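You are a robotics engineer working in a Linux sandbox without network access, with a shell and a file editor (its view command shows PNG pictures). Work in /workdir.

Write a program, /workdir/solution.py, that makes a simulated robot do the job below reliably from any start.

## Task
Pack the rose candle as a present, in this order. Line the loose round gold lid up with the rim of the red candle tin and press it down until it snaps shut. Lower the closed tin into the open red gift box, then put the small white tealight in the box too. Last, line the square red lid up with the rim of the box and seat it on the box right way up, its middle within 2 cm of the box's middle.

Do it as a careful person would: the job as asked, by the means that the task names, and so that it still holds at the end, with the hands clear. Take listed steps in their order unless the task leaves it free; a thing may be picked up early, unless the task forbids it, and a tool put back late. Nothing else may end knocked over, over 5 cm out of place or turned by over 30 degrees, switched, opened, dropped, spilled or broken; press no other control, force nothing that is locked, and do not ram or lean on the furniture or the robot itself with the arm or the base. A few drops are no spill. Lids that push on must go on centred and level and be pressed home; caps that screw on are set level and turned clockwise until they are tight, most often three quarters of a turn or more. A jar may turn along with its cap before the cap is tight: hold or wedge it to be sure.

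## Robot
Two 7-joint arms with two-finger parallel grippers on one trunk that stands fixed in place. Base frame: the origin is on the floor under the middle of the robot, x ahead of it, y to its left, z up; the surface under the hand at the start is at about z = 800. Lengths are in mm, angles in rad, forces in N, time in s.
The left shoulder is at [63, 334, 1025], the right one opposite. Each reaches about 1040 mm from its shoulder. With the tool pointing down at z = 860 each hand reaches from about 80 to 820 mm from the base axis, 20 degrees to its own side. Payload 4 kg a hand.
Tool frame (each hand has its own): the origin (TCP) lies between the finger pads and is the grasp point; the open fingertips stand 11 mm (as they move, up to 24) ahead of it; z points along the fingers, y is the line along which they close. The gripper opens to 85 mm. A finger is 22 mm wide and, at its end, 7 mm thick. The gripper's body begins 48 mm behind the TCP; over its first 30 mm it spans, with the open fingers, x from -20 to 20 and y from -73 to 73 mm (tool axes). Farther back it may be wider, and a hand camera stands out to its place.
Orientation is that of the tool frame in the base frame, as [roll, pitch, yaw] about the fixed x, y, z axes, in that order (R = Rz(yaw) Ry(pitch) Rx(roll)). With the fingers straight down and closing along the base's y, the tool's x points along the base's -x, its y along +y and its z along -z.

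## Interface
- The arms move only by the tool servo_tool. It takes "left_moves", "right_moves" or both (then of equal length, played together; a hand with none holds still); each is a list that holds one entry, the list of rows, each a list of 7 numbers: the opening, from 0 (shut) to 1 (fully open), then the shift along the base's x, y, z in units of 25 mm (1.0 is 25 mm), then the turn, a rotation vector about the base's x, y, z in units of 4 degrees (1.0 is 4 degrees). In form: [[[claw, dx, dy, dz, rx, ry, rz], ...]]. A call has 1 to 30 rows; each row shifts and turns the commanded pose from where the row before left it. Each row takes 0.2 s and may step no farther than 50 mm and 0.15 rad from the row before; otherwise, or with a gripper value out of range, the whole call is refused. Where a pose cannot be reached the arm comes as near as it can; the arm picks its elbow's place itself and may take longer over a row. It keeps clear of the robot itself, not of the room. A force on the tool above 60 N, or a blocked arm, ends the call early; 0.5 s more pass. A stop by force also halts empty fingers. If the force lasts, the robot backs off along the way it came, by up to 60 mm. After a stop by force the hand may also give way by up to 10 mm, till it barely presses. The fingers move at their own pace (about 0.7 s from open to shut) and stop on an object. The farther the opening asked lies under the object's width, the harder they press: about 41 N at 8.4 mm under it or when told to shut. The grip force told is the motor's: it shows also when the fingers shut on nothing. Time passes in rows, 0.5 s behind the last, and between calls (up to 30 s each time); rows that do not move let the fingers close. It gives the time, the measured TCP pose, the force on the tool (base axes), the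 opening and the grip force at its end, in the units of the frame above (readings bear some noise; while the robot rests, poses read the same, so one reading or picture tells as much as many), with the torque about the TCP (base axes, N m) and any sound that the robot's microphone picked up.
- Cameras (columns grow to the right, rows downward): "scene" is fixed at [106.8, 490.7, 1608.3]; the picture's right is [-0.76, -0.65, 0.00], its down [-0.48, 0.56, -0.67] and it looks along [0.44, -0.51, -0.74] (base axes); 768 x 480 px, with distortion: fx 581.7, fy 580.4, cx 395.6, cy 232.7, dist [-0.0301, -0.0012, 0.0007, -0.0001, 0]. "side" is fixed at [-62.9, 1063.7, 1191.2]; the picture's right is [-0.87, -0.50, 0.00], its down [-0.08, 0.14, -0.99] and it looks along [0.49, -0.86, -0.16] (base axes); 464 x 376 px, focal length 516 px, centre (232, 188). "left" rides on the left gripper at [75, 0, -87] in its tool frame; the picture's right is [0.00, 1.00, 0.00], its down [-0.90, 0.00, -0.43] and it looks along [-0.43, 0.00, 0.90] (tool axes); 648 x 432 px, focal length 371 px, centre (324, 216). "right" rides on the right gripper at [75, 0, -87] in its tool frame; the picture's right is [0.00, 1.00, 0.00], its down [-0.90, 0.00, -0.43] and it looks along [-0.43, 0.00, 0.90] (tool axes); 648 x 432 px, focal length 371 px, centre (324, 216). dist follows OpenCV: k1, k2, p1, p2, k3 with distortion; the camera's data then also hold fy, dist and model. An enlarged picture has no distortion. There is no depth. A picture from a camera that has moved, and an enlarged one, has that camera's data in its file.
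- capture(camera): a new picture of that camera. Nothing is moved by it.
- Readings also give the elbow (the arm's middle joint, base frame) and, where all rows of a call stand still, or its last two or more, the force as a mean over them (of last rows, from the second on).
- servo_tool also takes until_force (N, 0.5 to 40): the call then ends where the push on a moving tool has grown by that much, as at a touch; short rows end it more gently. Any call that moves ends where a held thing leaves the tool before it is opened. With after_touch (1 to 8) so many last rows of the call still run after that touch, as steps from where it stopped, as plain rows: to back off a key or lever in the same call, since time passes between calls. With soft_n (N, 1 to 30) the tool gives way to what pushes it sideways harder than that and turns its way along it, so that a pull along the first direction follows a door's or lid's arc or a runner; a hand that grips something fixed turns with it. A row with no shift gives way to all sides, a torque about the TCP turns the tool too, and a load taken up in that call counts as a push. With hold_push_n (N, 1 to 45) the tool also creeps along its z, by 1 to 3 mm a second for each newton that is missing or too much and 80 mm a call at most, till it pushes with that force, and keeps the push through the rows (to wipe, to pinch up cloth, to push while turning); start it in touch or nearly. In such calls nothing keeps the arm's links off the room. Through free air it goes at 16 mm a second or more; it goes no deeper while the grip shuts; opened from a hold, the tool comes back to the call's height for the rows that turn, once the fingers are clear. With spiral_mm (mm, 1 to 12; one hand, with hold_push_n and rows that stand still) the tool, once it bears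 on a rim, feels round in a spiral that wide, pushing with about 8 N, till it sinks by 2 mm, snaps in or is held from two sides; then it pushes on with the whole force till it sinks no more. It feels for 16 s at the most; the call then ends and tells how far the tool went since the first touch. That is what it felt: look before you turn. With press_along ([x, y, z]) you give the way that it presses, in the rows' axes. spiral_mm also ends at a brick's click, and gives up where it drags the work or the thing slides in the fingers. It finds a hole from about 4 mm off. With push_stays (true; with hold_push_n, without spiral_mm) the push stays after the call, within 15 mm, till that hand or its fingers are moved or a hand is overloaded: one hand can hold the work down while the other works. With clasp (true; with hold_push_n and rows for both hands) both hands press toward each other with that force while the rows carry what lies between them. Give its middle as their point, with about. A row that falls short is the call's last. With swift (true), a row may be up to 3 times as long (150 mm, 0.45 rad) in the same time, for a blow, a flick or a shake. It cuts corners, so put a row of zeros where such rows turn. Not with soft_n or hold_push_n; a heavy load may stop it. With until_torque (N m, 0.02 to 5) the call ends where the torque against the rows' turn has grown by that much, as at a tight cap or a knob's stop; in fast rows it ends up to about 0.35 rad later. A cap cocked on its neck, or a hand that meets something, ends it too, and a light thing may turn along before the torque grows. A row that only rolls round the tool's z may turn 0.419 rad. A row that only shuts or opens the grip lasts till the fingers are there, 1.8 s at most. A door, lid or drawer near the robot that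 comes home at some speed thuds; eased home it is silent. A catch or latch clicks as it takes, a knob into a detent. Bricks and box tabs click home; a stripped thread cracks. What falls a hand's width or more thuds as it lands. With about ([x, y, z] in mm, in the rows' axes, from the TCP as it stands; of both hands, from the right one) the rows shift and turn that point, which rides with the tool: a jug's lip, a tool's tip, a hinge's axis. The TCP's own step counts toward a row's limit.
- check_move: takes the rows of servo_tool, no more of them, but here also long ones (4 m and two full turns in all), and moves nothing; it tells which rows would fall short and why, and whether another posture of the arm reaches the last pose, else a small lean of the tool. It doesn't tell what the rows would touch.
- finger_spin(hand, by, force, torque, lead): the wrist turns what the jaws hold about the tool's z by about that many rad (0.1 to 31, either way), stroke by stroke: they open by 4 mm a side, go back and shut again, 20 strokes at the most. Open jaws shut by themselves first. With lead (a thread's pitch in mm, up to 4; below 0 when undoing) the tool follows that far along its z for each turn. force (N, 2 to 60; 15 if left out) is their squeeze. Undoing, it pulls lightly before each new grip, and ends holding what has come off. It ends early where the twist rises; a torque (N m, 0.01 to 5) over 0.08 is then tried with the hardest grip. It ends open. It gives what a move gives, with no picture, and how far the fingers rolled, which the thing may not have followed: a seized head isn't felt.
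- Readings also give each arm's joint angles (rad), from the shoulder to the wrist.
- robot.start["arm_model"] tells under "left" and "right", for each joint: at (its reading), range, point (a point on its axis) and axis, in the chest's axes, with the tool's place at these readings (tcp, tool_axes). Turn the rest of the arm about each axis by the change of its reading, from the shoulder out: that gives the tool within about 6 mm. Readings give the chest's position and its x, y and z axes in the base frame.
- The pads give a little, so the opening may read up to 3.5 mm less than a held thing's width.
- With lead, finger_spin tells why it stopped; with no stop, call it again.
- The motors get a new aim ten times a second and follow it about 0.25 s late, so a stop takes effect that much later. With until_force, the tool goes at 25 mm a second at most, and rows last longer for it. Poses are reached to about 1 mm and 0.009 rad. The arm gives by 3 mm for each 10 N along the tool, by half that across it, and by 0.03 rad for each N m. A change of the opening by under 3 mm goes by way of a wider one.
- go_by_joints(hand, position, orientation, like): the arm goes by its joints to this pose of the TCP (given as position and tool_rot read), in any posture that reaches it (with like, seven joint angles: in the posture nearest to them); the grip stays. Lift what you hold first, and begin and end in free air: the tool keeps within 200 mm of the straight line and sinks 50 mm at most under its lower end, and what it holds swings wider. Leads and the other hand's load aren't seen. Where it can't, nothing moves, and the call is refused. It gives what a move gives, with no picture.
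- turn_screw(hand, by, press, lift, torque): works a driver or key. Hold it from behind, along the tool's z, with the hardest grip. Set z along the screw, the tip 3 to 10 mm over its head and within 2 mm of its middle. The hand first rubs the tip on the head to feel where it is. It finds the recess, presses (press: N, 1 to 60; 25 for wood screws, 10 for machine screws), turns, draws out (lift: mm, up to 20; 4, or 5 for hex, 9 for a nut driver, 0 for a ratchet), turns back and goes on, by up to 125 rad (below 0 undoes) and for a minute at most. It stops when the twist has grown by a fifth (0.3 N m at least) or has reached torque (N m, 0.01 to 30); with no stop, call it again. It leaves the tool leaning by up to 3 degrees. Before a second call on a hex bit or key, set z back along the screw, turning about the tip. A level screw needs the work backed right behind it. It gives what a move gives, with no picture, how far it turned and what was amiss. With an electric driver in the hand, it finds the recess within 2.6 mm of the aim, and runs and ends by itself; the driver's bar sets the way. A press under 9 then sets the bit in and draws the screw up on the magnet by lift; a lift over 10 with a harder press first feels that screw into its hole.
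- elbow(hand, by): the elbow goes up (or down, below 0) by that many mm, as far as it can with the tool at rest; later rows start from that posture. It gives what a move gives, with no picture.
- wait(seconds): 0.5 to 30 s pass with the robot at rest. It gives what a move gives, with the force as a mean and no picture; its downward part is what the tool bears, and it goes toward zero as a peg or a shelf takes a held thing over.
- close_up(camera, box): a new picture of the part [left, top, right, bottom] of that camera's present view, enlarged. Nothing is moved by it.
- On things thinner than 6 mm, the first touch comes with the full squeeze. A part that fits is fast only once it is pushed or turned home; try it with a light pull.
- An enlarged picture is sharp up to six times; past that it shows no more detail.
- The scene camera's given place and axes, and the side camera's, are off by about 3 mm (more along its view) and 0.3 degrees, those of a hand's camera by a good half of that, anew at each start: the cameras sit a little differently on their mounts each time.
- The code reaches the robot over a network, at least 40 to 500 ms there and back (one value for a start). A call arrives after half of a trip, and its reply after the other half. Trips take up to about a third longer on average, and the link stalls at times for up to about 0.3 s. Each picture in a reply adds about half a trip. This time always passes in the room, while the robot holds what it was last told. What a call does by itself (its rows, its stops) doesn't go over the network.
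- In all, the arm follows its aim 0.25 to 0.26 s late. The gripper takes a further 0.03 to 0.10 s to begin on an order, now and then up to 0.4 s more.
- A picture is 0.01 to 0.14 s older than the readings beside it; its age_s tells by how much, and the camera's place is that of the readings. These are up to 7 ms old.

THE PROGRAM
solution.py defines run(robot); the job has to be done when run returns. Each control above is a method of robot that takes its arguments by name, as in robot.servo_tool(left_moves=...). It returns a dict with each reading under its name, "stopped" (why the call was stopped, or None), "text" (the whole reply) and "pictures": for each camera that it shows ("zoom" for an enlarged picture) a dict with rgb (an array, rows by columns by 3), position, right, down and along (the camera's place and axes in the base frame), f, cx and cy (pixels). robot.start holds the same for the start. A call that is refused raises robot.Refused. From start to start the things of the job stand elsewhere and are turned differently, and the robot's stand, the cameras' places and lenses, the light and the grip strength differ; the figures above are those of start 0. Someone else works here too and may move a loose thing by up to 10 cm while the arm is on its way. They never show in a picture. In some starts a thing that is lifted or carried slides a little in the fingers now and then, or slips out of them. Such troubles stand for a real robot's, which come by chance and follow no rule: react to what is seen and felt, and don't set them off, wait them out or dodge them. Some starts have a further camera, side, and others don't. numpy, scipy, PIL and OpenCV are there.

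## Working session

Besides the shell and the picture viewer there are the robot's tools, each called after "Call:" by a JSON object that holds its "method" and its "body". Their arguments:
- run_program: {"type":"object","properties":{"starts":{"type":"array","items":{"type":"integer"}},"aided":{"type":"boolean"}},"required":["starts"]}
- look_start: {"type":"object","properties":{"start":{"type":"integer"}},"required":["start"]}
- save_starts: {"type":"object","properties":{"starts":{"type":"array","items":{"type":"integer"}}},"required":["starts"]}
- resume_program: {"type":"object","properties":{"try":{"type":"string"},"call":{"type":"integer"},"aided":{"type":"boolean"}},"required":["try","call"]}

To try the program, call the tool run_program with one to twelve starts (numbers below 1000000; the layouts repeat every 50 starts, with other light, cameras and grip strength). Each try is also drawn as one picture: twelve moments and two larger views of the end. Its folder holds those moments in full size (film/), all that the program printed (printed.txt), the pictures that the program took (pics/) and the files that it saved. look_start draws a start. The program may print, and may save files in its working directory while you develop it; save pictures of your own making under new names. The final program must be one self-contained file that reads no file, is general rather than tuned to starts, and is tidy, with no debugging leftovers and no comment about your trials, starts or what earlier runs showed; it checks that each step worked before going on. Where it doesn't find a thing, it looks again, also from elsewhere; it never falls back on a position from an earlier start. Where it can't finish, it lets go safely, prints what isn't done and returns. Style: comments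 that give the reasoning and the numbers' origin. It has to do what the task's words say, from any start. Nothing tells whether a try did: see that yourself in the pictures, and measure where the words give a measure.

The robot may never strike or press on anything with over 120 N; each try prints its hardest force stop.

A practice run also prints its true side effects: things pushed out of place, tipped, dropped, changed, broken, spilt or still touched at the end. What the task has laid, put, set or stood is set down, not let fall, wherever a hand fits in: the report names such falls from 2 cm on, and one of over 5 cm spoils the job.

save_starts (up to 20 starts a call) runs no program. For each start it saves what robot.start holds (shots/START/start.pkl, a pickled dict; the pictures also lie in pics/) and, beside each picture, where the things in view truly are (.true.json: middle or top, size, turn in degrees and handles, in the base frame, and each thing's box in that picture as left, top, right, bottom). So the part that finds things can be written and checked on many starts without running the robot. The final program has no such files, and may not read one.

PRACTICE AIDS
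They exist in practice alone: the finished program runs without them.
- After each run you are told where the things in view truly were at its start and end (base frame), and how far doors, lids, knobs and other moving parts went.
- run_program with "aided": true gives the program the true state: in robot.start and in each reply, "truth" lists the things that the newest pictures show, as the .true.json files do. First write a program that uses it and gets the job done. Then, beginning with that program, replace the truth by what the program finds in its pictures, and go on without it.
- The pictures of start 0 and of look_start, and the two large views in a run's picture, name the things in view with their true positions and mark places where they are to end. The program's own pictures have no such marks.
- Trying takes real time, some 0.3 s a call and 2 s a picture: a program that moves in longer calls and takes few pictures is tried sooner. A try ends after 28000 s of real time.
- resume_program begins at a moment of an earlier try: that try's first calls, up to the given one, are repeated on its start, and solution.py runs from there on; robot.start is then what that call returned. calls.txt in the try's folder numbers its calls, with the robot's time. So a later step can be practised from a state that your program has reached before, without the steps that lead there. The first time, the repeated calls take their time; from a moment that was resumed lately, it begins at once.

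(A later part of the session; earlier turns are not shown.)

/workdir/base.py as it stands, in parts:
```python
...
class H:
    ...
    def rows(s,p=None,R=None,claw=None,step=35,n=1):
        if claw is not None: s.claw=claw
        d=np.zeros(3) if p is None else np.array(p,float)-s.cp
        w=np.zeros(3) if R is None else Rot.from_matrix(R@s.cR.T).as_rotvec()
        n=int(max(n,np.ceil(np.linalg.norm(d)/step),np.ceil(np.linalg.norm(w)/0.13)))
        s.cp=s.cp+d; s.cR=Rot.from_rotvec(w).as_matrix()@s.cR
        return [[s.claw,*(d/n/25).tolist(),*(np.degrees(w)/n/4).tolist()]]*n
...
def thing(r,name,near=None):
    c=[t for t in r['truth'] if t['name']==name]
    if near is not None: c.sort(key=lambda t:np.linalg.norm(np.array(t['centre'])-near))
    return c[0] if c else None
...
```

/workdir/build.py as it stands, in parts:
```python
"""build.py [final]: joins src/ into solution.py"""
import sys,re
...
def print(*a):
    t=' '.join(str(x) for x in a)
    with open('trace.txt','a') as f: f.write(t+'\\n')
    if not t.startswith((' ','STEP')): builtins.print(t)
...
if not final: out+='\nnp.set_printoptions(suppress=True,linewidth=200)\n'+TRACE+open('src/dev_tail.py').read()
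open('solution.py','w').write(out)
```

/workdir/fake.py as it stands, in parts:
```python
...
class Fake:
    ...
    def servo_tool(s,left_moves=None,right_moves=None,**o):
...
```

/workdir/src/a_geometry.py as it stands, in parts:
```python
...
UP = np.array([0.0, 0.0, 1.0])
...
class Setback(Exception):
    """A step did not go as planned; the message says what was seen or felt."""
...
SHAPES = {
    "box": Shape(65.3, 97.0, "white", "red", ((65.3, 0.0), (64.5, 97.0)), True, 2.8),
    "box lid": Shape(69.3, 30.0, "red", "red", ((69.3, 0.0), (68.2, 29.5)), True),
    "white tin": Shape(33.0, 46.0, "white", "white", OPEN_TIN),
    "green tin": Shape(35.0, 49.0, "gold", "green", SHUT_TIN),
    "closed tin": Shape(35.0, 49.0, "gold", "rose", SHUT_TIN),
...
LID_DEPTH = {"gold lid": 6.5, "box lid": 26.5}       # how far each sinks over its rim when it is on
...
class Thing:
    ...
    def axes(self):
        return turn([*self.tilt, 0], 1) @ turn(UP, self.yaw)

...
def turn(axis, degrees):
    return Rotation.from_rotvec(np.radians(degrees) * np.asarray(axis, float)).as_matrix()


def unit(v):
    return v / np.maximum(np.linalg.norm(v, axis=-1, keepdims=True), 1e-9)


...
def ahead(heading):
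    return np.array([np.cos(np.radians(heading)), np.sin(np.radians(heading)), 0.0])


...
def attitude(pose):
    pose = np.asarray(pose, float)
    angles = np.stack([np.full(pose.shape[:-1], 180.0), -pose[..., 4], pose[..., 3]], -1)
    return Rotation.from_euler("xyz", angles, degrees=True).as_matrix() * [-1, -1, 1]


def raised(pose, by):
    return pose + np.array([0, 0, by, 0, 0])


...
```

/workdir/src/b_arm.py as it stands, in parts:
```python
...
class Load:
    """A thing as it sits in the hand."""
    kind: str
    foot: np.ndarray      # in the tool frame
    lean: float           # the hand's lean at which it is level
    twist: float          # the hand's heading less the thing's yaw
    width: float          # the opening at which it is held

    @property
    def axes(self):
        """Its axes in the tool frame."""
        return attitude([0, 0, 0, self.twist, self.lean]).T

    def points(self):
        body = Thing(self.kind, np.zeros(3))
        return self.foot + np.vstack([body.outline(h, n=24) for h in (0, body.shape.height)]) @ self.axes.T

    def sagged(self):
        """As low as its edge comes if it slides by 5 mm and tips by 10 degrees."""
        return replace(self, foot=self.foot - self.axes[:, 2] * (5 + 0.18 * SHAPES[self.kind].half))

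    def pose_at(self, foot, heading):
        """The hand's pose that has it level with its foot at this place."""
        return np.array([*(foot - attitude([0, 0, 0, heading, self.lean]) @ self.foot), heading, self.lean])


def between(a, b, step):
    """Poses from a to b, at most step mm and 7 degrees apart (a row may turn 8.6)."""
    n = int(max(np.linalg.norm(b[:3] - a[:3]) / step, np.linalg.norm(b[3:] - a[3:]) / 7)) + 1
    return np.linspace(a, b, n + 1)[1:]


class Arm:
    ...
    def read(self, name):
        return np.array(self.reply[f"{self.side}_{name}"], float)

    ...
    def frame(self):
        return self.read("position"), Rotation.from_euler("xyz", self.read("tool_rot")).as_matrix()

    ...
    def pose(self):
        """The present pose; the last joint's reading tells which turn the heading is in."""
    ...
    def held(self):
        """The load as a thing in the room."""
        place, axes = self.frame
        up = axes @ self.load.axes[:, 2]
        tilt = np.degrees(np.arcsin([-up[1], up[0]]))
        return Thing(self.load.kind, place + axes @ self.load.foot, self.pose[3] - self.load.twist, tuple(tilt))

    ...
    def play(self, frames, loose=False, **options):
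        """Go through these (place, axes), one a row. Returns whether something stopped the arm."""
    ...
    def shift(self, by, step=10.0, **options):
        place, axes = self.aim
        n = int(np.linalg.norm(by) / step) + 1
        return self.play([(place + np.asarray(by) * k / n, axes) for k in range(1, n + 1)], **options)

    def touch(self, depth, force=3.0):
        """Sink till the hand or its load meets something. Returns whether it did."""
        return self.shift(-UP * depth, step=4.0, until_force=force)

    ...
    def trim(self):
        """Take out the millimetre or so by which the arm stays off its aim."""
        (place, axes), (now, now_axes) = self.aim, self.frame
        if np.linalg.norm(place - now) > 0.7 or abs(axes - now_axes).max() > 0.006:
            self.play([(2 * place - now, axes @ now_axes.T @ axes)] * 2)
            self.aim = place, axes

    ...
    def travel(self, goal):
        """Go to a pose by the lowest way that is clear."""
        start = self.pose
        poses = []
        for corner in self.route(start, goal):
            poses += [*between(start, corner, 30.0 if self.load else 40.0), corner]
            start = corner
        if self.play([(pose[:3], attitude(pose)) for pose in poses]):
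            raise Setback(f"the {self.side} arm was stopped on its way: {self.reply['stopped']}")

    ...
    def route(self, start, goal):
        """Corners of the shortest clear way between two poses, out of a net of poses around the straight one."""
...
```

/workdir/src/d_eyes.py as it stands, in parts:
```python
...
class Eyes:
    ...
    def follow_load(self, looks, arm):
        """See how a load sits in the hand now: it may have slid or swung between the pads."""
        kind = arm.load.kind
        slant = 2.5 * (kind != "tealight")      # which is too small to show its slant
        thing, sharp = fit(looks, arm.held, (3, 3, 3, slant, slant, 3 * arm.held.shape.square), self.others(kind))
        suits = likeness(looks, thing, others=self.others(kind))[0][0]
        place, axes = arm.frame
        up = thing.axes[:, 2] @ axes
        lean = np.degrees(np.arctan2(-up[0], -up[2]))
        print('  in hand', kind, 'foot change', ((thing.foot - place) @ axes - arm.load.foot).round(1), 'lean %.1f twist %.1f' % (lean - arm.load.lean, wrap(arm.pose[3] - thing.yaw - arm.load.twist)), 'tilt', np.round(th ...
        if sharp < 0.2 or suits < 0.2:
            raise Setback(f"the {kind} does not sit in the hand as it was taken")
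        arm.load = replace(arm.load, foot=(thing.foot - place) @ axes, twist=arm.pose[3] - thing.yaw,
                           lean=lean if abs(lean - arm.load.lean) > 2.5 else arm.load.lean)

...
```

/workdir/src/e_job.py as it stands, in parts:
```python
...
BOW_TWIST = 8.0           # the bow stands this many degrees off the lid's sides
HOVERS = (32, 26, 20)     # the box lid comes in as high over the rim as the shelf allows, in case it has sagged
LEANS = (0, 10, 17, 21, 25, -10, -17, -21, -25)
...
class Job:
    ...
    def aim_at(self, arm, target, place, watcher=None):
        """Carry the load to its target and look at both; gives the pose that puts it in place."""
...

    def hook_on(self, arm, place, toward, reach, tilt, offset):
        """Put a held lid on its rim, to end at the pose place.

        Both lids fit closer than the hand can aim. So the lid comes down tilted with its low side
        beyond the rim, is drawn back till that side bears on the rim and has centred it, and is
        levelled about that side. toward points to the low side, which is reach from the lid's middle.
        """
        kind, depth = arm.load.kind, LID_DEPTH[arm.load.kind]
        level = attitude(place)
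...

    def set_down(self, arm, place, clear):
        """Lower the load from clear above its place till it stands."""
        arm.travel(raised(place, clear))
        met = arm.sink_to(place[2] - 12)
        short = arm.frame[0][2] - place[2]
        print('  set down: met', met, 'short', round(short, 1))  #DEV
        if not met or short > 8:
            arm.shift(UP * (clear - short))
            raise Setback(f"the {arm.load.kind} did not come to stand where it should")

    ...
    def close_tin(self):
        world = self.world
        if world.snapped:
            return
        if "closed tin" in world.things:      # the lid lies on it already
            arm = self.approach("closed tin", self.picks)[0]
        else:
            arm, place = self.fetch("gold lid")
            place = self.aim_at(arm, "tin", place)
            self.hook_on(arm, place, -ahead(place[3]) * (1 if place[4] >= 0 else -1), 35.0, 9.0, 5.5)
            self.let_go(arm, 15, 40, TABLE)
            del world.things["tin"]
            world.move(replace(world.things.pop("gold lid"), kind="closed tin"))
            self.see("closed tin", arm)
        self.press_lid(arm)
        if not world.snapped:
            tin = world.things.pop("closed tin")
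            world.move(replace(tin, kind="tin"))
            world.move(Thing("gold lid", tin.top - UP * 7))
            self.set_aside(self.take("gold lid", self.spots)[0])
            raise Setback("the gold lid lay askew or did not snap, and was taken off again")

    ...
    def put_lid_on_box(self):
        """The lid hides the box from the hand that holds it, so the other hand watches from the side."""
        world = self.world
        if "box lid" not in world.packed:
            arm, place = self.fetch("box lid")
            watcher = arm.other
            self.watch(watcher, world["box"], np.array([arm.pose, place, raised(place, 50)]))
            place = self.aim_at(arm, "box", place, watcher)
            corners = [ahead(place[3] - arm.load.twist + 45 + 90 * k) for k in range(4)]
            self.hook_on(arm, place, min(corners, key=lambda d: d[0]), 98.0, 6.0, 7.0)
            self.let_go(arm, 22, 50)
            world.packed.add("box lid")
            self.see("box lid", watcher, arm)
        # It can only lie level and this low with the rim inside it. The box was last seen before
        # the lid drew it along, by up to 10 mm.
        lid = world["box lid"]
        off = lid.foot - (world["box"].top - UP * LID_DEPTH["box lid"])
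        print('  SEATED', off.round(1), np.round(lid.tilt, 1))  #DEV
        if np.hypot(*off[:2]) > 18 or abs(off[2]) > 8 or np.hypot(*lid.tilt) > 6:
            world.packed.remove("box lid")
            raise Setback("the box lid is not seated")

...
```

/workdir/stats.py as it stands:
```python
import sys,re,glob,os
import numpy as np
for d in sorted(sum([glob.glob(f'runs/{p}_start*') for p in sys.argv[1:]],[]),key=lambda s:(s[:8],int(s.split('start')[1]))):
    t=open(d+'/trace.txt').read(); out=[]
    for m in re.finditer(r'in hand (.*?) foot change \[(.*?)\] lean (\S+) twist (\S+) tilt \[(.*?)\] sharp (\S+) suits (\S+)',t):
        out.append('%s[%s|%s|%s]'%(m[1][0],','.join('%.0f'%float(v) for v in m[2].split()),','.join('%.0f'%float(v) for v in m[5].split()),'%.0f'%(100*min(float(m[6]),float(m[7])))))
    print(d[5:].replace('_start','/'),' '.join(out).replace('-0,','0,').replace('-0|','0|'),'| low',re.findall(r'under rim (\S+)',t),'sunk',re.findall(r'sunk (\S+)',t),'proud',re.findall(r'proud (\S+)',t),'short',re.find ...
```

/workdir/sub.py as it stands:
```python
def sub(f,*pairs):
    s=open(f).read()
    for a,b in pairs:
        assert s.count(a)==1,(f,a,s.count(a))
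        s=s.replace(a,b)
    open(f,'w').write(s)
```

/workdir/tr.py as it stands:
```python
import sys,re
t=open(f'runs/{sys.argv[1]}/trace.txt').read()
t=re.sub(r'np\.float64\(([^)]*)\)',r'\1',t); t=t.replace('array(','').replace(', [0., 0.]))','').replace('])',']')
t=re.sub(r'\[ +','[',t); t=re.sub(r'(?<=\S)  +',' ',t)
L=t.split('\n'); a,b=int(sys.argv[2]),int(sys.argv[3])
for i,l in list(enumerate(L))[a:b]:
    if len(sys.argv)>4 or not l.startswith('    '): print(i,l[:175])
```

Call:
{"method": "run_program", "body": {"starts": [8,14,15,16,17,18,19,58,62,59]}}

```text
start 8: the program ran to its end; ended at 269 s after 126 calls; force stops 0; side effects: none; picture: runs/020_start8/film.png
truly, at the start (base frame, mm): rose tin candle middle [720.0, 224.0, 823.0], turned -175.0 degrees; gift box middle [641.0, -8.0, 848.0], turned -155.0 degrees; tealight middle [569.0, 272.0, 808.0], turned -137.0 degrees; box lid middle [645.0, -193.0, 826.0], turned -83.0 degrees; tin lid middle [490.0, 280.0, 805.0], turned -90.0 degrees; vanilla tin candle middle [560.0, 180.0, 823.0], turned -90.0 degrees; tin lid middle [600.0, 380.0, 844.0], turned -90.0 degrees; sage tin candle middle [600.0, 380.0, 823.0], turned -90.0 degrees
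truly, at the end (base frame, mm): rose tin candle middle [663.0, -16.0, 827.0], turned -176.0 degrees; gift box middle [646.0, -10.0, 848.0], turned -155.0 degrees; tealight middle [661.0, -15.0, 862.0], turned -97.0 degrees; box lid middle [646.0, -11.0, 897.0], turned -155.0 degrees; taper candle middle [519.0, 540.0, 809.0], turned 5.0 degrees; taper candle middle [579.0, 540.0, 809.0], turned 5.0 degrees; tin lid middle [600.0, 380.0, 844.0], turned -90.0 degrees
truly, parts that move: top sideboard drawer slides from 0 (shut) to 308 (open) mm: 0 at the start, 0 to 0 on the way, 0 at the end; middle sideboard drawer slides from 0 (shut) to 308 (open) mm: 0 at the start, 0 to 0 on the way, 0 at the end
The present is packed.

start 14: the program ran to its end; ended at 279 s after 123 calls; force stops 0; side effects: none; picture: runs/020_start14/film.png
truly, at the start (base frame, mm): rose tin candle middle [697.0, 284.0, 823.0], turned 97.0 degrees; gift box middle [532.0, 51.0, 848.0], turned 27.0 degrees; tealight middle [676.0, 109.0, 808.0], turned 11.0 degrees; box lid middle [608.0, -123.0, 826.0], turned 2.0 degrees; vanilla tin candle middle [560.0, 230.0, 823.0], turned -90.0 degrees; tin lid middle [490.0, 330.0, 805.0], turned -90.0 degrees; tin lid middle [600.0, 430.0, 844.0], turned -90.0 degrees; sage tin candle middle [600.0, 430.0, 823.0], turned -90.0 degrees; glass storage jar middle [728.0, 130.0, 1442.0], turned -90.0 degrees
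truly, at the end (base frame, mm): rose tin candle middle [545.0, 45.0, 827.0], turned 100.0 degrees; gift box middle [536.0, 49.0, 848.0], turned 27.0 degrees; tealight middle [544.0, 45.0, 862.0], turned 10.0 degrees; box lid middle [537.0, 48.0, 897.0], turned 27.0 degrees; taper candle middle [519.0, 590.0, 809.0], turned 5.0 degrees; tin lid middle [600.0, 430.0, 844.0], turned -90.0 degrees; taper candle middle [579.0, 590.0, 809.0], turned 5.0 degrees; sage tin candle middle [600.0, 430.0, 823.0], turned -90.0 degrees
The present is packed.

start 15: the program ran to its end; ended at 296 s after 124 calls; force stops 0; side effects: none; picture: runs/020_start15/film.png
truly, at the start (base frame, mm): rose tin candle middle [627.0, 215.0, 823.0], turned 36.0 degrees; gift box middle [466.0, 42.0, 848.0], turned 145.0 degrees; tealight middle [422.0, 206.0, 808.0], turned 162.0 degrees; box lid middle [537.0, -235.0, 826.0], turned 12.0 degrees; tin lid middle [440.0, 280.0, 805.0], turned -90.0 degrees; vanilla tin candle middle [510.0, 180.0, 823.0], turned -90.0 degrees
truly, at the end (base frame, mm): rose tin candle middle [471.0, 50.0, 827.0], turned 66.0 degrees; gift box middle [472.0, 42.0, 848.0], turned 144.0 degrees; tealight middle [472.0, 51.0, 862.0], turned 101.0 degrees; box lid middle [473.0, 42.0, 897.0], turned 54.0 degrees; taper candle middle [469.0, 540.0, 809.0], turned 5.0 degrees; taper candle middle [529.0, 540.0, 809.0], turned 5.0 degrees; tin lid middle [550.0, 380.0, 844.0], turned -90.0 degrees; sage tin candle middle [550.0, 380.0, 823.0], turned -90.0 degrees
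truly, parts that move: top sideboard drawer slides from 0 (shut) to 308 (open) mm: 0 at the start, 0 to 0 on the way, 0 at the end; middle sideboard drawer slides from 0 (shut) to 308 (open) mm: 0 at the start, 0 to 0 on the way, 0 at the end
The present is packed.

start 16: the program ran to its end; ended at 274 s after 128 calls; force stops 0; side effects: none; picture: runs/020_start16/film.png
truly, at the start (base frame, mm): rose tin candle middle [664.0, 473.0, 823.0], turned 10.0 degrees; gift box middle [670.0, -31.0, 848.0], turned -23.0 degrees; tealight middle [715.0, 145.0, 808.0], turned 4.0 degrees; box lid middle [664.0, -248.0, 826.0], turned 156.0 degrees; tin lid middle [490.0, 280.0, 805.0], turned -90.0 degrees; tin lid middle [600.0, 380.0, 844.0], turned -90.0 degrees; vanilla tin candle middle [560.0, 180.0, 823.0], turned -90.0 degrees; sage tin candle middle [600.0, 380.0, 823.0], turned -90.0 degrees; taper candle middle [519.0, 540.0, 809.0], turned 5.0 degrees; taper candle middle [579.0, 540.0, 809.0], turned 5.0 degrees
truly, at the end (base frame, mm): rose tin candle middle [686.0, -51.0, 827.0], turned 9.0 degrees; gift box middle [677.0, -30.0, 848.0], turned -24.0 degrees; tealight middle [684.0, -51.0, 862.0], turned 2.0 degrees; box lid middle [676.0, -31.0, 897.0], turned 156.0 degrees; taper candle middle [519.0, 540.0, 809.0], turned 5.0 degrees; taper candle middle [579.0, 540.0, 809.0], turned 5.0 degrees; tin lid middle [600.0, 380.0, 844.0], turned -90.0 degrees
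truly, parts that move: top sideboard drawer slides from 0 (shut) to 308 (open) mm: 0 at the start, 0 to 0 on the way, 0 at the end
The present is packed.

start 17: the program ran to its end; ended at 304 s after 128 calls; force stops 0; side effects: none; picture: runs/020_start17/film.png
truly, at the start (base frame, mm): rose tin candle middle [727.0, 428.0, 823.0], turned -142.0 degrees; gift box middle [484.0, 39.0, 848.0], turned 89.0 degrees; tealight middle [521.0, 139.0, 808.0], turned -178.0 degrees; box lid middle [577.0, -151.0, 826.0], turned -74.0 degrees; taper candle middle [469.0, 590.0, 809.0], turned 5.0 degrees
truly, at the end (base frame, mm): rose tin candle middle [503.0, 57.0, 827.0], turned -131.0 degrees; gift box middle [488.0, 43.0, 848.0], turned 89.0 degrees; tealight middle [506.0, 57.0, 862.0], turned -39.0 degrees; box lid middle [489.0, 43.0, 897.0], turned -91.0 degrees; taper candle middle [469.0, 590.0, 809.0], turned 5.0 degrees; tin lid middle [550.0, 430.0, 844.0], turned -90.0 degrees; taper candle middle [529.0, 590.0, 809.0], turned 5.0 degrees; sage tin candle middle [550.0, 430.0, 823.0], turned -90.0 degrees
truly, parts that move: top sideboard drawer slides from 0 (shut) to 308 (open) mm: 0 at the start, 0 to 0 on the way, 0 at the end
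The present is packed.

start 18: the program ran to its end; ended at 256 s after 125 calls; force stops 0; side effects: none; picture: runs/020_start18/film.png
truly, at the start (base frame, mm): rose tin candle middle [643.0, 546.0, 823.0], turned 179.0 degrees; gift box middle [563.0, 76.0, 848.0], turned 64.0 degrees; tealight middle [638.0, 225.0, 808.0], turned -103.0 degrees; box lid middle [536.0, -139.0, 826.0], turned 36.0 degrees; tin lid middle [490.0, 330.0, 805.0], turned -90.0 degrees; tin lid middle [600.0, 430.0, 844.0], turned -90.0 degrees; sage tin candle middle [600.0, 430.0, 823.0], turned -90.0 degrees; vanilla tin candle middle [560.0, 230.0, 823.0], turned -90.0 degrees; jar candle middle [728.0, 310.0, 1405.0], turned -90.0 degrees; taper candle middle [519.0, 590.0, 809.0], turned 5.0 degrees
truly, at the end (base frame, mm): rose tin candle middle [576.0, 80.0, 827.0], turned 178.0 degrees; gift box middle [567.0, 77.0, 848.0], turned 65.0 degrees; tealight middle [575.0, 80.0, 862.0], turned -103.0 degrees; box lid middle [567.0, 78.0, 897.0], turned -25.0 degrees; taper candle middle [519.0, 590.0, 809.0], turned 5.0 degrees; tin lid middle [600.0, 430.0, 844.0], turned -90.0 degrees; taper candle middle [579.0, 590.0, 809.0], turned 5.0 degrees; sage tin candle middle [600.0, 430.0, 823.0], turned -90.0 degrees
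truly, parts that move: top sideboard drawer slides from 0 (shut) to 308 (open) mm: 0 at the start, 0 to 0 on the way, 0 at the end; middle sideboard drawer slides from 0 (shut) to 308 (open) mm: 0 at the start, 0 to 0 on the way, 0 at the end; right sideboard door turns from 0 (shut) to 108 (open) degrees: 0 at the start, 0 to 0 on the way, 0 at the end
The present is packed.

start 19: the program ran to its end; ended at 419 s after 177 calls; force stops 0; side effects: none; picture: runs/020_start19/film.png
truly, at the start (base frame, mm): rose tin candle middle [706.0, 367.0, 823.0], turned 41.0 degrees; gift box middle [656.0, -122.0, 848.0], turned 76.0 degrees; tealight middle [620.0, 205.0, 808.0], turned -166.0 degrees; box lid middle [587.0, -343.0, 826.0], turned 3.0 degrees; vanilla tin candle middle [560.0, 130.0, 823.0], turned -90.0 degrees; taper candle middle [519.0, 490.0, 809.0], turned 5.0 degrees
truly, at the end (base frame, mm): rose tin candle middle [672.0, -138.0, 827.0], turned 39.0 degrees; gift box middle [661.0, -118.0, 848.0], turned 76.0 degrees; tealight middle [673.0, -137.0, 862.0], turned -143.0 degrees; box lid middle [661.0, -119.0, 897.0], turned -13.0 degrees; taper candle middle [519.0, 490.0, 809.0], turned 5.0 degrees; taper candle middle [579.0, 490.0, 809.0], turned 5.0 degrees
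truly, parts that move: top sideboard drawer slides from 0 (shut) to 308 (open) mm: 0 at the start, 0 to 0 on the way, 0 at the end; middle sideboard drawer slides from 0 (shut) to 308 (open) mm: 0 at the start, 0 to 0 on the way, 0 at the end
Setback: the box lid did not meet the rim where it should.
The present is packed.

start 58: the program ran to its end; ended at 286 s after 125 calls; force stops 0; side effects: none; picture: runs/020_start58/film.png
truly, at the start (base frame, mm): rose tin candle middle [720.0, 224.0, 823.0], turned -175.0 degrees; gift box middle [641.0, -8.0, 848.0], turned -155.0 degrees; tealight middle [569.0, 272.0, 808.0], turned -137.0 degrees; box lid middle [645.0, -193.0, 826.0], turned -83.0 degrees; tin lid middle [490.0, 280.0, 805.0], turned -90.0 degrees; vanilla tin candle middle [560.0, 180.0, 823.0], turned -90.0 degrees; tin lid middle [600.0, 380.0, 844.0], turned -90.0 degrees; sage tin candle middle [600.0, 380.0, 823.0], turned -90.0 degrees
truly, at the end (base frame, mm): rose tin candle middle [659.0, -16.0, 827.0], turned -177.0 degrees; gift box middle [647.0, -11.0, 848.0], turned -155.0 degrees; tealight middle [660.0, -17.0, 862.0], turned -98.0 degrees; box lid middle [647.0, -12.0, 897.0], turned -155.0 degrees; taper candle middle [519.0, 540.0, 809.0], turned 5.0 degrees; taper candle middle [579.0, 540.0, 809.0], turned 5.0 degrees; tin lid middle [600.0, 380.0, 844.0], turned -90.0 degrees
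truly, parts that move: top sideboard drawer slides from 0 (shut) to 308 (open) mm: 0 at the start, 0 to 0 on the way, 0 at the end
The present is packed.

start 62: the program ran to its end; ended at 290 s after 136 calls; force stops 0; side effects: none; picture: runs/020_start62/film.png
truly, at the start (base frame, mm): rose tin candle middle [757.0, 327.0, 823.0], turned 108.0 degrees; gift box middle [626.0, -103.0, 848.0], turned 162.0 degrees; tealight middle [754.0, 52.0, 808.0], turned 148.0 degrees; box lid middle [694.0, -311.0, 826.0], turned 42.0 degrees; vanilla tin candle middle [610.0, 130.0, 823.0], turned -90.0 degrees; taper candle middle [569.0, 490.0, 809.0], turned 5.0 degrees
truly, at the end (base frame, mm): rose tin candle middle [640.0, -118.0, 827.0], turned 88.0 degrees; gift box middle [632.0, -104.0, 848.0], turned 161.0 degrees; tealight middle [640.0, -119.0, 862.0], turned 126.0 degrees; box lid middle [632.0, -104.0, 897.0], turned -18.0 degrees; taper candle middle [569.0, 490.0, 809.0], turned 5.0 degrees
truly, parts that move: top sideboard drawer slides from 0 (shut) to 308 (open) mm: 0 at the start, 0 to 0 on the way, 0 at the end; middle sideboard drawer slides from 0 (shut) to 308 (open) mm: 0 at the start, 0 to 0 on the way, 0 at the end
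The present is packed.

start 59: the program ran to its end; ended at 305 s after 132 calls; force stops 0; side effects: none; picture: runs/020_start59/film.png
truly, at the start (base frame, mm): rose tin candle middle [758.0, 312.0, 823.0], turned 0.0 degrees; gift box middle [644.0, 48.0, 848.0], turned -5.0 degrees; tealight middle [502.0, -58.0, 808.0], turned 180.0 degrees; box lid middle [659.0, -170.0, 826.0], turned -101.0 degrees; vanilla tin candle middle [610.0, 180.0, 823.0], turned -90.0 degrees
truly, at the end (base frame, mm): rose tin candle middle [661.0, 63.0, 827.0], turned -1.0 degrees; gift box middle [649.0, 51.0, 848.0], turned -5.0 degrees; tealight middle [663.0, 63.0, 862.0], turned 121.0 degrees; box lid middle [649.0, 50.0, 897.0], turned 175.0 degrees; taper candle middle [569.0, 540.0, 809.0], turned 5.0 degrees
truly, parts that move: top sideboard drawer slides from 0 (shut) to 308 (open) mm: 0 at the start, 0 to 0 on the way, 0 at the end; middle sideboard drawer slides from 0 (shut) to 308 (open) mm: 0 at the start, 0 to 0 on the way, 0 at the end; right sideboard door turns from 0 (shut) to 108 (open) degrees: 0 at the start, 0 to 0 on the way, 0 at the end
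The present is packed.
```

```bash
cd /workdir; python3 stats.py 020 | tr -d "'"
```

```text
020/8 g[0,0,0|0,0|53] c[1,0,-1|0,-1|47] t[-2,0,3|0,0|40] b[0,0,0|0,0|56] | low [7.2, 10.5] sunk [6.7, 25.4] proud [0.7] short [2.0, -1.7]
020/14 g[0,0,-1|-1,0|54] c[0,0,0|-1,0|51] t[0,0,-1|0,0|40] b[0,0,0|0,-1|52] | low [4.9, 10.8] sunk [6.5, 26.0] proud [0.9] short [1.6, 2.1]
020/15 g[0,0,0|-1,0|44] c[1,0,0|0,0|56] t[0,0,-1|0,0|50] b[1,0,-1|0,0|39] | low [7.1, 9.3] sunk [7.0, 26.0] proud [1.0] short [1.4, 1.6]
020/16 g[0,0,-1|-1,0|49] c[1,0,0|0,0|55] t[0,0,-1|0,0|36] b[-1,0,0|0,-1|51] | low [6.0, 9.7] sunk [6.2, 26.0] proud [0.9] short [1.7, 2.3]
020/17 g[0,0,0|0,0|53] c[-1,0,0|0,0|58] t[-2,0,5|0,0|46] b[0,0,0|1,0|42] | low [7.3, 9.6] sunk [7.1, 26.3] proud [1.0] short [1.2, -3.6]
020/18 g[0,0,0|0,0|44] c[0,0,0|0,0|51] t[1,0,-2|0,0|46] b[0,0,0|0,0|49] | low [6.6, 11.4] sunk [6.8, 26.5] proud [1.0] short [1.4, 2.9]
020/19 g[1,0,-1|0,1|50] c[0,0,-1|0,0|51] t[-1,0,0|0,0|51] b[-2,-1,-1|2,2|54] b[0,0,0|2,0|53] b[-13,-1,10|2,8|50] b[0,0,0|0,0|52] | low [6.4, 1.0, 10.8] sunk [5.9, 25.3] proud [0.9] short [1.5, 0.6]
020/58 g[-1,0,0|-1,-1|56] c[1,0,-1|1,0|41] t[1,0,-2|0,0|46] b[0,0,0|0,0|59] | low [7.9, 10.6] sunk [7.1, 26.2] proud [1.1] short [2.1, 3.0]
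020/59 g[0,0,0|0,0|52] c[-1,0,0|1,0|57] t[-2,0,7|0,0|43] b[-3,-1,-2|1,4|52] b[0,0,1|1,-1|52] | low [6.5, 8.9] sunk [6.2, 25.0] proud [0.8] short [1.1, -2.9]
020/62 g[0,0,0|0,0|52] c[1,0,-1|0,0|48] t[0,0,-1|0,0|47] b[-1,-1,-1|2,2|54] | low [6.7, 6.4] sunk [6.3, 22.7] proud [1.0] short [2.0, 4.0]
```

```bash
cd /workdir && n=$(grep -n 'STEP put_lid' runs/020_start19/trace.txt | head -1 | cut -d: -f1); python3 tr.py 020_start19 $n $((n+50)) v | sed -E 's/ q \[.*\] / /; s/err\[[^]]*\] //' | cut -c1-150; n=$(grep -n 'STEP put_lid' runs/020_start62/trace.txt | head -1 | cut -d: -f1); python3 tr.py 020_start62 $((n+18)) $((n+42)) v | sed -E 's/ q \[[^]]*\] / /; s/err\[[^]]*\] //' | cut -c1-150
```

```text
138   plan box lid right 0.62 [558. -347. 859. -169. -17.] [627. -121. 930. -186. -17.]
139     l t208 [287.6 520.5 1119.2 120. 0.2] F[-0.4, -1.4, -0.1] op49.6 
140     r t209 [291.7 -519.7 1120. -74.9 -0.1] F[-0.1, -0.2, 0.2] op85.0 
141     r t213 [555.8 -346.7 934.5 -169.3 -17.1] F[0.3, -0.4, -0.1] op85.0 
142   view 20 right
143   locate box lid ([586.9, -343.6, 800. ], 2.7 merit 1.15 old ('1.15', [0.78, 0.54, 1. ]) moved 2.1 
144     r t216 [555.6 -347. 934.9 -169.2 -17.2] F[-0.1, -0.2, 0.1] op40.1 
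145     r t217 [559.3 -348.2 891.6 -169.2 -17.2] F[0.3, -0.9, -0.2] op40.1 
146   view 21 right
147   locate box lid ([587.2, -343.3, 800. ], 2.7 merit 1.06 old ('1.06', [0.77, 0.53, 0.67]) moved 0.4 
148     r t219 [560.7 -348.8 891.8 -169.2 -17.2] F[0.2, -0.5, 0.7] op40.1 
149     r t220 [559.5 -348.4 892.7 -169.2 -17.2] F[-0.6, 0.6, 0.5] op40.1 
150     r t222 [559.6 -347.4 860.3 -169.2 -17.2] F[0.5, -0.6, -0.7] op40.1 {'until_force': 4.0} 
151     r t223 [559.1 -348.7 859. -169.3 -16.7] F[0.5, -0.3, 0.6] op40.1 
152     r t225 [559.4 -348.8 858.3 -169.3 -16.7] F[-0.1, 0.4, -0.3] op17.6 
153     r t226 [558.3 -348.4 884.3 -169.3 -16.7] F[0.0, 0.6, -0.8] op17.6 
154     l t234 [552. 229.5 1094.1 300. 45.2] F[1.1, -0.4, 0.1] op49.6 
155     l t236 [639. 131. 1085.7 299.8 45.2] F[0.0, -0.2, 0.6] op49.6 
156     r t240 [627.9 -120.6 987.1 -185.7 -16.9] F[0.3, -0.1, -1.1] op17.6 
157   view 22 left
158   view 23 right
159   in hand box lid foot change [-2.3 -1.2 -0.8] lean -2.6 twist 0.3 tilt [1.9 2.5] sharp 0.54 suits 0.66
160   locate box ([655.5, -121.4, 800. ], 76.9 merit 0.70 old ('0.70', [0.4 , 0.43, 1.25]) moved 2.0 
161     r t250 [627.1 -120. 985.4 -185.1 -19.4] F[0.1, -0.1, -0.5] op17.6 
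162   view 24 left
163   view 25 right
164   in hand box lid foot change [-0.1 -0.1 0.4] lean 0.2 twist 0.0 tilt [1.5 -0. ] sharp 0.53 suits 0.65
165   locate box ([655.5, -121.4, 800. ], 76.9 merit 0.73 old ('0.73', [0.43, 0.43, 1.21]) moved 0.0 
166     r t260 [626.7 -120.8 971.2 -185.1 -19.3] F[0.2, 0.2, 0.4] op17.6 
167     r t262 [614.9 -128.4 966. -184.5 -24.3] F[-0.7, -0.5, 0.3] op17.6 
168     r t263 [615.6 -127. 965.2 -185. -24.5] F[-0.1, 0.0, -1.0] op17.6 
169     r t264 [615.5 -126.9 960.5 -184.9 -24.4] F[0.4, 0.3, -0.3] op17.6 {'until_force': 1.5} stopped in row 3 (right hand): TO
170   hook: met True low side under rim 1.0 of 10.2
171 Setback: the box lid did not meet the rim where it should.
172     r t265 [614.7 -127.6 964.6 -185. -24.3] F[0.4, 0.5, -0.1] op17.6 
173     l t269 [287.4 520.1 1121.2 300. 0.4] F[-0.4, -0.3, -0.3] op49.6 
174     r t274 [680.8 69. 881.8 -199.8 -19.9] F[-0.4, -0.7, -0.5] op17.6 
175     r t275 [680.2 70. 881.8 -200.3 -19.5] F[-0.8, 0.7, 0.2] op17.6 
176     r t277 [679.7 70.8 862.2 -200.3 -19.5] F[-0.6, 0.2, -0.9] op17.6 {'until_force': 3.0} stopped in row 7 (right hand): TO
177     r t278 [679.7 70.9 862.2 -200.3 -19.5] F[0.0, 0.5, -0.6] op39.5 
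178     r t280 [680.7 70.2 908.3 -200.3 -19.5] F[-0.2, 0.8, -0.1] op39.5 
179     l t282 [287.4 519.9 1121.3 299.9 0.4] F[-0.5, -0.4, -0.1] op85.3 
180     r t287 [288.7 -520.5 1119.8 -194.9 -0. ] F[-0.9, 0.0, -0.4] op39.5 
181     r t289 [289.1 -520.4 1120. -194.9 -0. ] F[0.6, -0.1, -0.1] op84.9 
182     l t296 [396.4 408.7 1179.8 94.9 11.5] F[-0.4, 0.6, 0.8] op85.3 
183     l t299 [436.2 368.3 1200.2 19.5 15.3] F[0.0, -0.1, -0.8] op85.3 
184   view 26 left
185   wall 848.0 70.2
186     l t301 [431.8 126.4 1200.3 0. 15.5] F[-0.5, 1.1, -0.5] op85.3 
187   view 27 left
158   view 23 right
159   locate box lid ([761.3, -276.1, 800. ], 43.2 merit 1.06 old ('1.06', [0.77, 0.54, 0.67]) moved 0.7 
160     r t234 [743.4 -298.7 895.2 -129. -17.1] F[0.2, -0.4, -0.2] op39.6 
161     r t236 [742.9 -297.7 891.2 -128.5 -17.1] F[0.5, 0.3, 0.2] op39.6 
162     r t238 [743.1 -298.1 857.3 -128.5 -17.1] F[-0.3, 0.1, -0.5] op39.6 {'until_force': 4.0} 
163     r t239 [743.5 -298.9 859.3 -129. -17.1] F[-0.3, 0.0, 0.1] op39.6 
164     r t241 [743.5 -298.9 859.3 -129.1 -17.1] F[-0.2, 0.6, 0.2] op17.8 
165     r t243 [743.3 -297.8 885. -129. -17.1] F[1.0, -0.2, 0.0] op17.8 
166     l t250 [612.2 148.8 1087.1 300. 45.1] F[-0.1, 0.8, 0.0] op49.4 
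167     r t256 [597.3 -97.2 992.2 -190.3 -16.8] F[0.3, -0.2, 0.0] op17.8 
168   view 24 left
169   view 25 right
170   in hand box lid foot change [-1.4 -1.1 -1.2] lean -1.8 twist -0.0 tilt [2.2 1.6] sharp 0.54 suits 0.61
171   locate box ([626.4, -105.2, 800. ], 71.8 merit 0.84 old ('0.84', [0.52, 0.45, 1.45]) moved 2.2 
172     r t259 [598.6 -99.5 976.2 -190.3 -16.8] F[-0.6, 0.0, -0.7] op17.8 
173     r t260 [587.1 -107.3 969.4 -190. -21.8] F[0.2, 0.1, -0.3] op17.8 
174     r t262 [587.3 -107. 965.8 -190.1 -21.7] F[-1.0, -0.2, -0.4] op17.8 
175     r t263 [588. -107.2 956.6 -190.1 -21.8] F[0.0, -0.1, -0.7] op17.8 {'until_force': 1.5} stopped in row 5 (right hand): TO
176   hook: met True low side under rim 6.4 of 10.2
177     r t265 [596.5 -103.1 957. -190.6 -21.7] F[-0.3, 0.0, -1.3] op17.8 
178     r t267 [604.5 -97.9 949.1 -190.8 -16.9] F[0.3, -1.2, 0.5] op17.8 {'until_force': 6.0} 
179     r t268 [604.3 -97.9 949.4 -190.6 -17. ] F[0.7, 0.4, 0.2] op17.8 
180     r t270 [605.4 -99.7 932.9 -190.7 -17. ] F[-0.1, 0.2, 0.0] op17.8 {'until_force': 4.0} stopped in row 7 (right hand): TOU
181   hook: sunk 22.7 moved [5.9 2.1 -22.7]
```

```bash
cd /workdir && export OMP_NUM_THREADS=1; n=$(grep -n 'STEP put_lid' runs/020_start19/trace.txt | tail -1 | cut -d: -f1); python3 tr.py 020_start19 $n $((n+45)) v | sed -E 's/ q \[[^]]*\] / /; s/err\[[^]]*\] //; s/F\[[^]]*\] //' | cut -c1-140 | sed -n '1p;13,42p'; python3 rv.py 020_start19 24 25 32 33
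```

```text
202   plan box lid left 0.27 [676. 72. 859. 161. -17.] [628. -119. 930. 174. -17.]
214     l t348 [677.2 72.8 859.5 159.9 -17.1] op40.4 {'until_force': 4.0} 
215     l t349 [678. 72.9 859.2 159.5 -17.1] op40.4 
216     l t351 [677.9 72.8 859.1 159.5 -17.1] op17.5 
217     l t352 [677.8 72.7 884. 159.4 -17.1] op18.0 
218     r t360 [500.7 -392. 1093.9 -268. 26.2] op84.9 
219     r t362 [555.1 -356.9 1086.5 -319.9 45.2] op84.9 
220     l t367 [627.7 -117.6 987.3 173.8 -17.1] op18.0 
221   view 32 right
222   view 33 left
223   in hand box lid foot change [-12.6 -1.1 9.9] lean -8.7 twist 0.2 tilt [1.8 8.4] sharp 0.50 suits 0.76
224   locate box ([656.6, -119.3, 800. ], 76.6 merit 0.68 old ('0.68', [0.48, 0.39, 1. ]) moved 2.6 
225     l t376 [626.1 -116.4 996.4 174.2 -25.7] op18.0 
226   view 34 right
227   view 35 left
228   in hand box lid foot change [-0. 0. -0.1] lean 0.3 twist 0.1 tilt [0.3 -0.4] sharp 0.52 suits 0.75
229   locate box ([656.8, -119.2, 800. ], 76.4 merit 0.75 old ('0.75', [0.53, 0.41, 1.25]) moved 0.2 
230     l t386 [626.6 -116.4 982.4 174.2 -25.7] op18.0 
231     l t387 [615.1 -123.3 977.2 174.6 -30.7] op18.0 
232     l t388 [613.8 -125.8 975.9 174.5 -30.4] op18.0 
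233     l t390 [614.1 -126. 962.1 174.5 -30.5] op18.0 {'until_force': 1.5} stopped in row 5 (left hand): TOU
234   hook: met True low side under rim 10.8 of 10.2
235     l t392 [622.7 -121.2 963.6 175. -30.3] op18.0 
236     l t394 [631. -116.2 955.6 175.2 -25.7] op18.0 {'until_force': 6.0} 
237     l t395 [630.7 -115.8 955.5 175.2 -25.7] op18.0 
238     l t396 [631.4 -115.6 940.2 175.1 -25.8] op18.0 {'until_force': 4.0} stopped in row 6 (left hand): TOUCH
239   hook: sunk 25.3 moved [4.5 2.2 -25.3]
240     l t398 [630.6 -116.4 940.1 174.7 -25.8] op39.8 
241     l t400 [630.7 -116.5 990.3 174.7 -25.8] op39.8 
242   view 36 right
243   view 37 left
```

View /tmp/m.png

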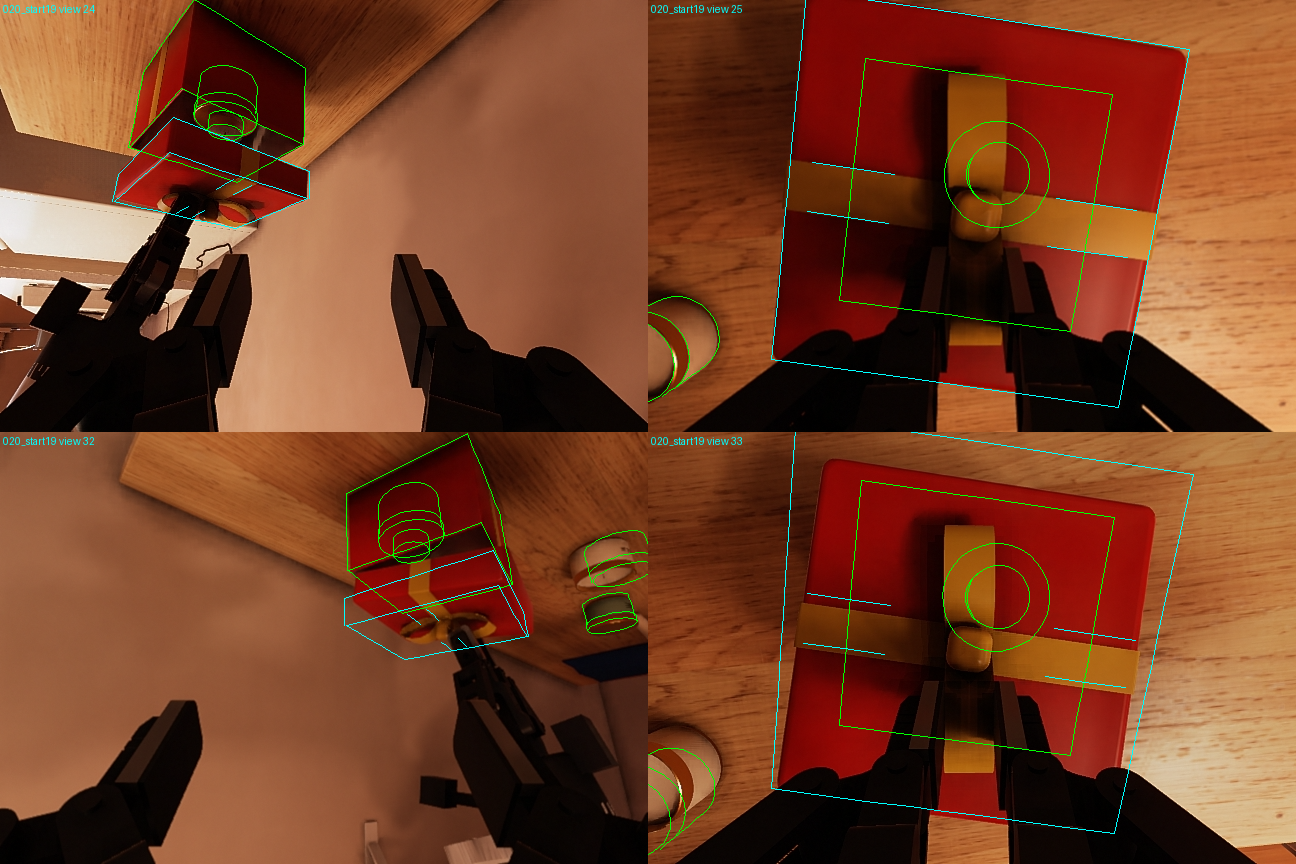

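```bash
cd /workdir && export OMP_NUM_THREADS=1 && python3 - <<'E'
from sub import sub
sub('src/b_arm.py',
("""    width: float          # the opening at which it is held
""","""    width: float          # the opening at which it is held
    up: np.ndarray = None     # its axis in the tool frame, once that has been seen
"""),
("""        return attitude([0, 0, 0, self.twist, self.lean]).T
""","""        axes = attitude([0, 0, 0, self.twist, self.lean]).T
        return axes if self.up is None else turn_onto(axes[:, 2], self.up) @ axes
"""),
("""        poses = []
        for corner""","""        poses = [start]
        for corner"""),
)
sub('src/a_geometry.py',
("""def unit(v):""","""def turn_onto(a, b):
    \"\"\"The least turn that takes one unit vector to another nearby.\"\"\"
    return turn(unit(np.cross(a, b)), np.degrees(np.arccos(min(a @ b, 1))))


def unit(v):"""))
sub('src/d_eyes.py',
("twist=arm.pose[3] - thing.yaw,\n","twist=arm.pose[3] - thing.yaw, up=up,\n"))
s=open('src/e_job.py').read()
a=s.index("    def hook_on("); b=s.index("    def set_down(")
s=s[:a]+'''    def hook_on(self, arm, place):
        """Put a held lid on its rim, to end at the pose place. Returns whether it went on.

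        Both lids fit closer than the hand can aim. So the lid comes down tilted with its low side
        beyond the rim, is drawn back till that side bears on the rim and has centred it, and is
        levelled about that side.
        """
        load, level = arm.load, attitude(place)
        depth, (reach, tilt, offset) = LID_DEPTH[load.kind], HOOKS[load.kind]
        # The low side is the one that tilts the wrist away from the wall; of a square lid, a corner.
        if SHAPES[load.kind].square:
            toward = min((ahead(place[3] - load.twist + 45 + 90 * k) for k in range(4)), key=lambda d: d[0])
        else:
            toward = -ahead(place[3]) * np.copysign(1, place[4])
        rim = place[:3] + level @ load.foot + UP * depth
        level = turn_onto(level @ load.axes[:, 2], UP) @ level
        low_side = load.foot + reach * toward @ level       # in the tool frame
        drop = reach * np.sin(np.radians(tilt))

        def frames(start, end, n):
            """From one (low side's place, tilt) to another."""
            tilts = [turn(np.cross(UP, toward), t) @ level for t in np.linspace(start[1], end[1], n + 1)[1:]]
            return [(p - axes @ low_side, axes) for p, axes in zip(np.linspace(start[0], end[0], n + 1)[1:], tilts)]

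        arm.travel(raised(place, depth + 18))
        above = rim + toward * (reach + offset) + UP * 4
        arm.play(frames((rim + toward * reach + UP * 18, 0), (above, tilt), 4))
        arm.trim()
        met = arm.touch(4 + drop + 3, force=1.5)
        low = arm.frame[0] + arm.frame[1] @ low_side
        print('  hook: met', met, 'low side under rim', round(rim[2] - low[2], 1), 'of', round(drop, 1))  #DEV
        if met and rim[2] - low[2] > 0.3 * drop:
            low += UP * 0.8
            drawn = low - toward * (offset + 3)
            arm.play(frames((low, tilt), (low, tilt), 1) + frames((low, tilt), (drawn, tilt), 5))
            arm.play(frames((drawn, tilt), (drawn - toward * 2.5, 0), 6), until_force=6.0)
            arm.play([(arm.aim[0], level)])
            arm.touch(arm.held.foot[2] - (rim[2] - depth) + 5, force=4.0)
            print('  hook: sunk', round(rim[2] - arm.held.foot[2], 1), 'moved', (arm.held.foot - rim).round(1))  #DEV
            if abs(rim[2] - depth - arm.held.foot[2]) < 3.5 + depth / 6:
                return True
        arm.shift(UP * (rim[2] + 12 + drop - arm.held.foot[2]))
        return False

    def put_on(self, arm, target, place, watcher=None):
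        """Put a held lid on. Where it misses the rim, one of them has shifted since it was seen."""
        for _ in range(3):
            place = self.aim_at(arm, target, place, watcher)
            if self.hook_on(arm, place):
                return
            print('MISSED RIM')  #DEV
        raise Setback(f"the {arm.load.kind} does not go over the rim")

'''+s[b:]
open('src/e_job.py','w').write(s)
sub('src/e_job.py',
("""            place = self.aim_at(arm, "tin", place)
            self.hook_on(arm, place, -ahead(place[3]) * (1 if place[4] >= 0 else -1), 35.0, 9.0, 5.5)
""","""            self.put_on(arm, "tin", place)
"""),
("""            place = self.aim_at(arm, "box", place, watcher)
            corners = [ahead(place[3] - arm.load.twist + 45 + 90 * k) for k in range(4)]
            self.hook_on(arm, place, min(corners, key=lambda d: d[0]), 98.0, 6.0, 7.0)
""","""            self.put_on(arm, "box", place, watcher)
"""),
("HOVERS = (","""# For hooking a lid on: from its middle to its low side, its tilt, and how far beyond the rim that side
# comes down, which is a few times the error of seeing and aiming.
HOOKS = {"gold lid": (35.0, 9.0, 5.5), "box lid": (98.0, 6.0, 7.0)}
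HOVERS = ("""))
open('src/dev_drop.py','w').write('''
DROPPED=set(); _travel=Arm.travel
def travel(self,goal):
    kind=self.load and self.load.kind
    if not kind or kind in DROPPED or kind not in DROP: return _travel(self,goal)
    DROPPED.add(kind)
    rng=np.random.default_rng(int(abs(self.robot.start['left_position'][0]*10))+len(DROPPED)+SEED)
    start=self.pose; poses=[start]
    for corner in self.route(start,goal):
        poses+=[*between(start,corner,30.0),corner]; start=corner
    n=int(rng.uniform(.2,1)*len(poses)); width=self.load.width; rows=[]; aim=self.aim
    for i,p in enumerate((poses+[poses[-1]]*5)[:n+4]):
        sw=Rotation.from_matrix(attitude(p)@aim[1].T).as_rotvec(degrees=True)
        rows.append([0 if i<n-1 else min(1,(width+5)/85),*((p[:3]-aim[0])/25).tolist(),*(sw/4).tolist()]); aim=p[:3],attitude(p)
    for i in range(0,len(rows),30): self.reply=self.robot.servo_tool(**{self.side+'_moves':[rows[i:i+30]]})
    self.aim=self.frame; self.claw=width+5; self.load=None
    raise Setback(f'DROP {kind} at row {n} of {len(poses)}, {poses[n-1][:3].round()}')
Arm.travel=travel
''')
sub('build.py',("open('solution.py','w')","""if 'drop' in sys.argv: out+=open('src/dev_drop.py').read()+'SEED=%s; DROP=%r\\n'%(sys.argv[2],sys.argv[3:] or ['gold lid','closed tin','tealight','box lid'])
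open('solution.py','w')"""))
E
python3 build.py && python3 fake.py "range(4)" v && python3 build.py drop 0
```

```text
0 15 120 ['The present is packed.']
1 13 119 ['The present is packed.']
2 16 123 ['The present is packed.']
3 15 124 ['The present is packed.']
```

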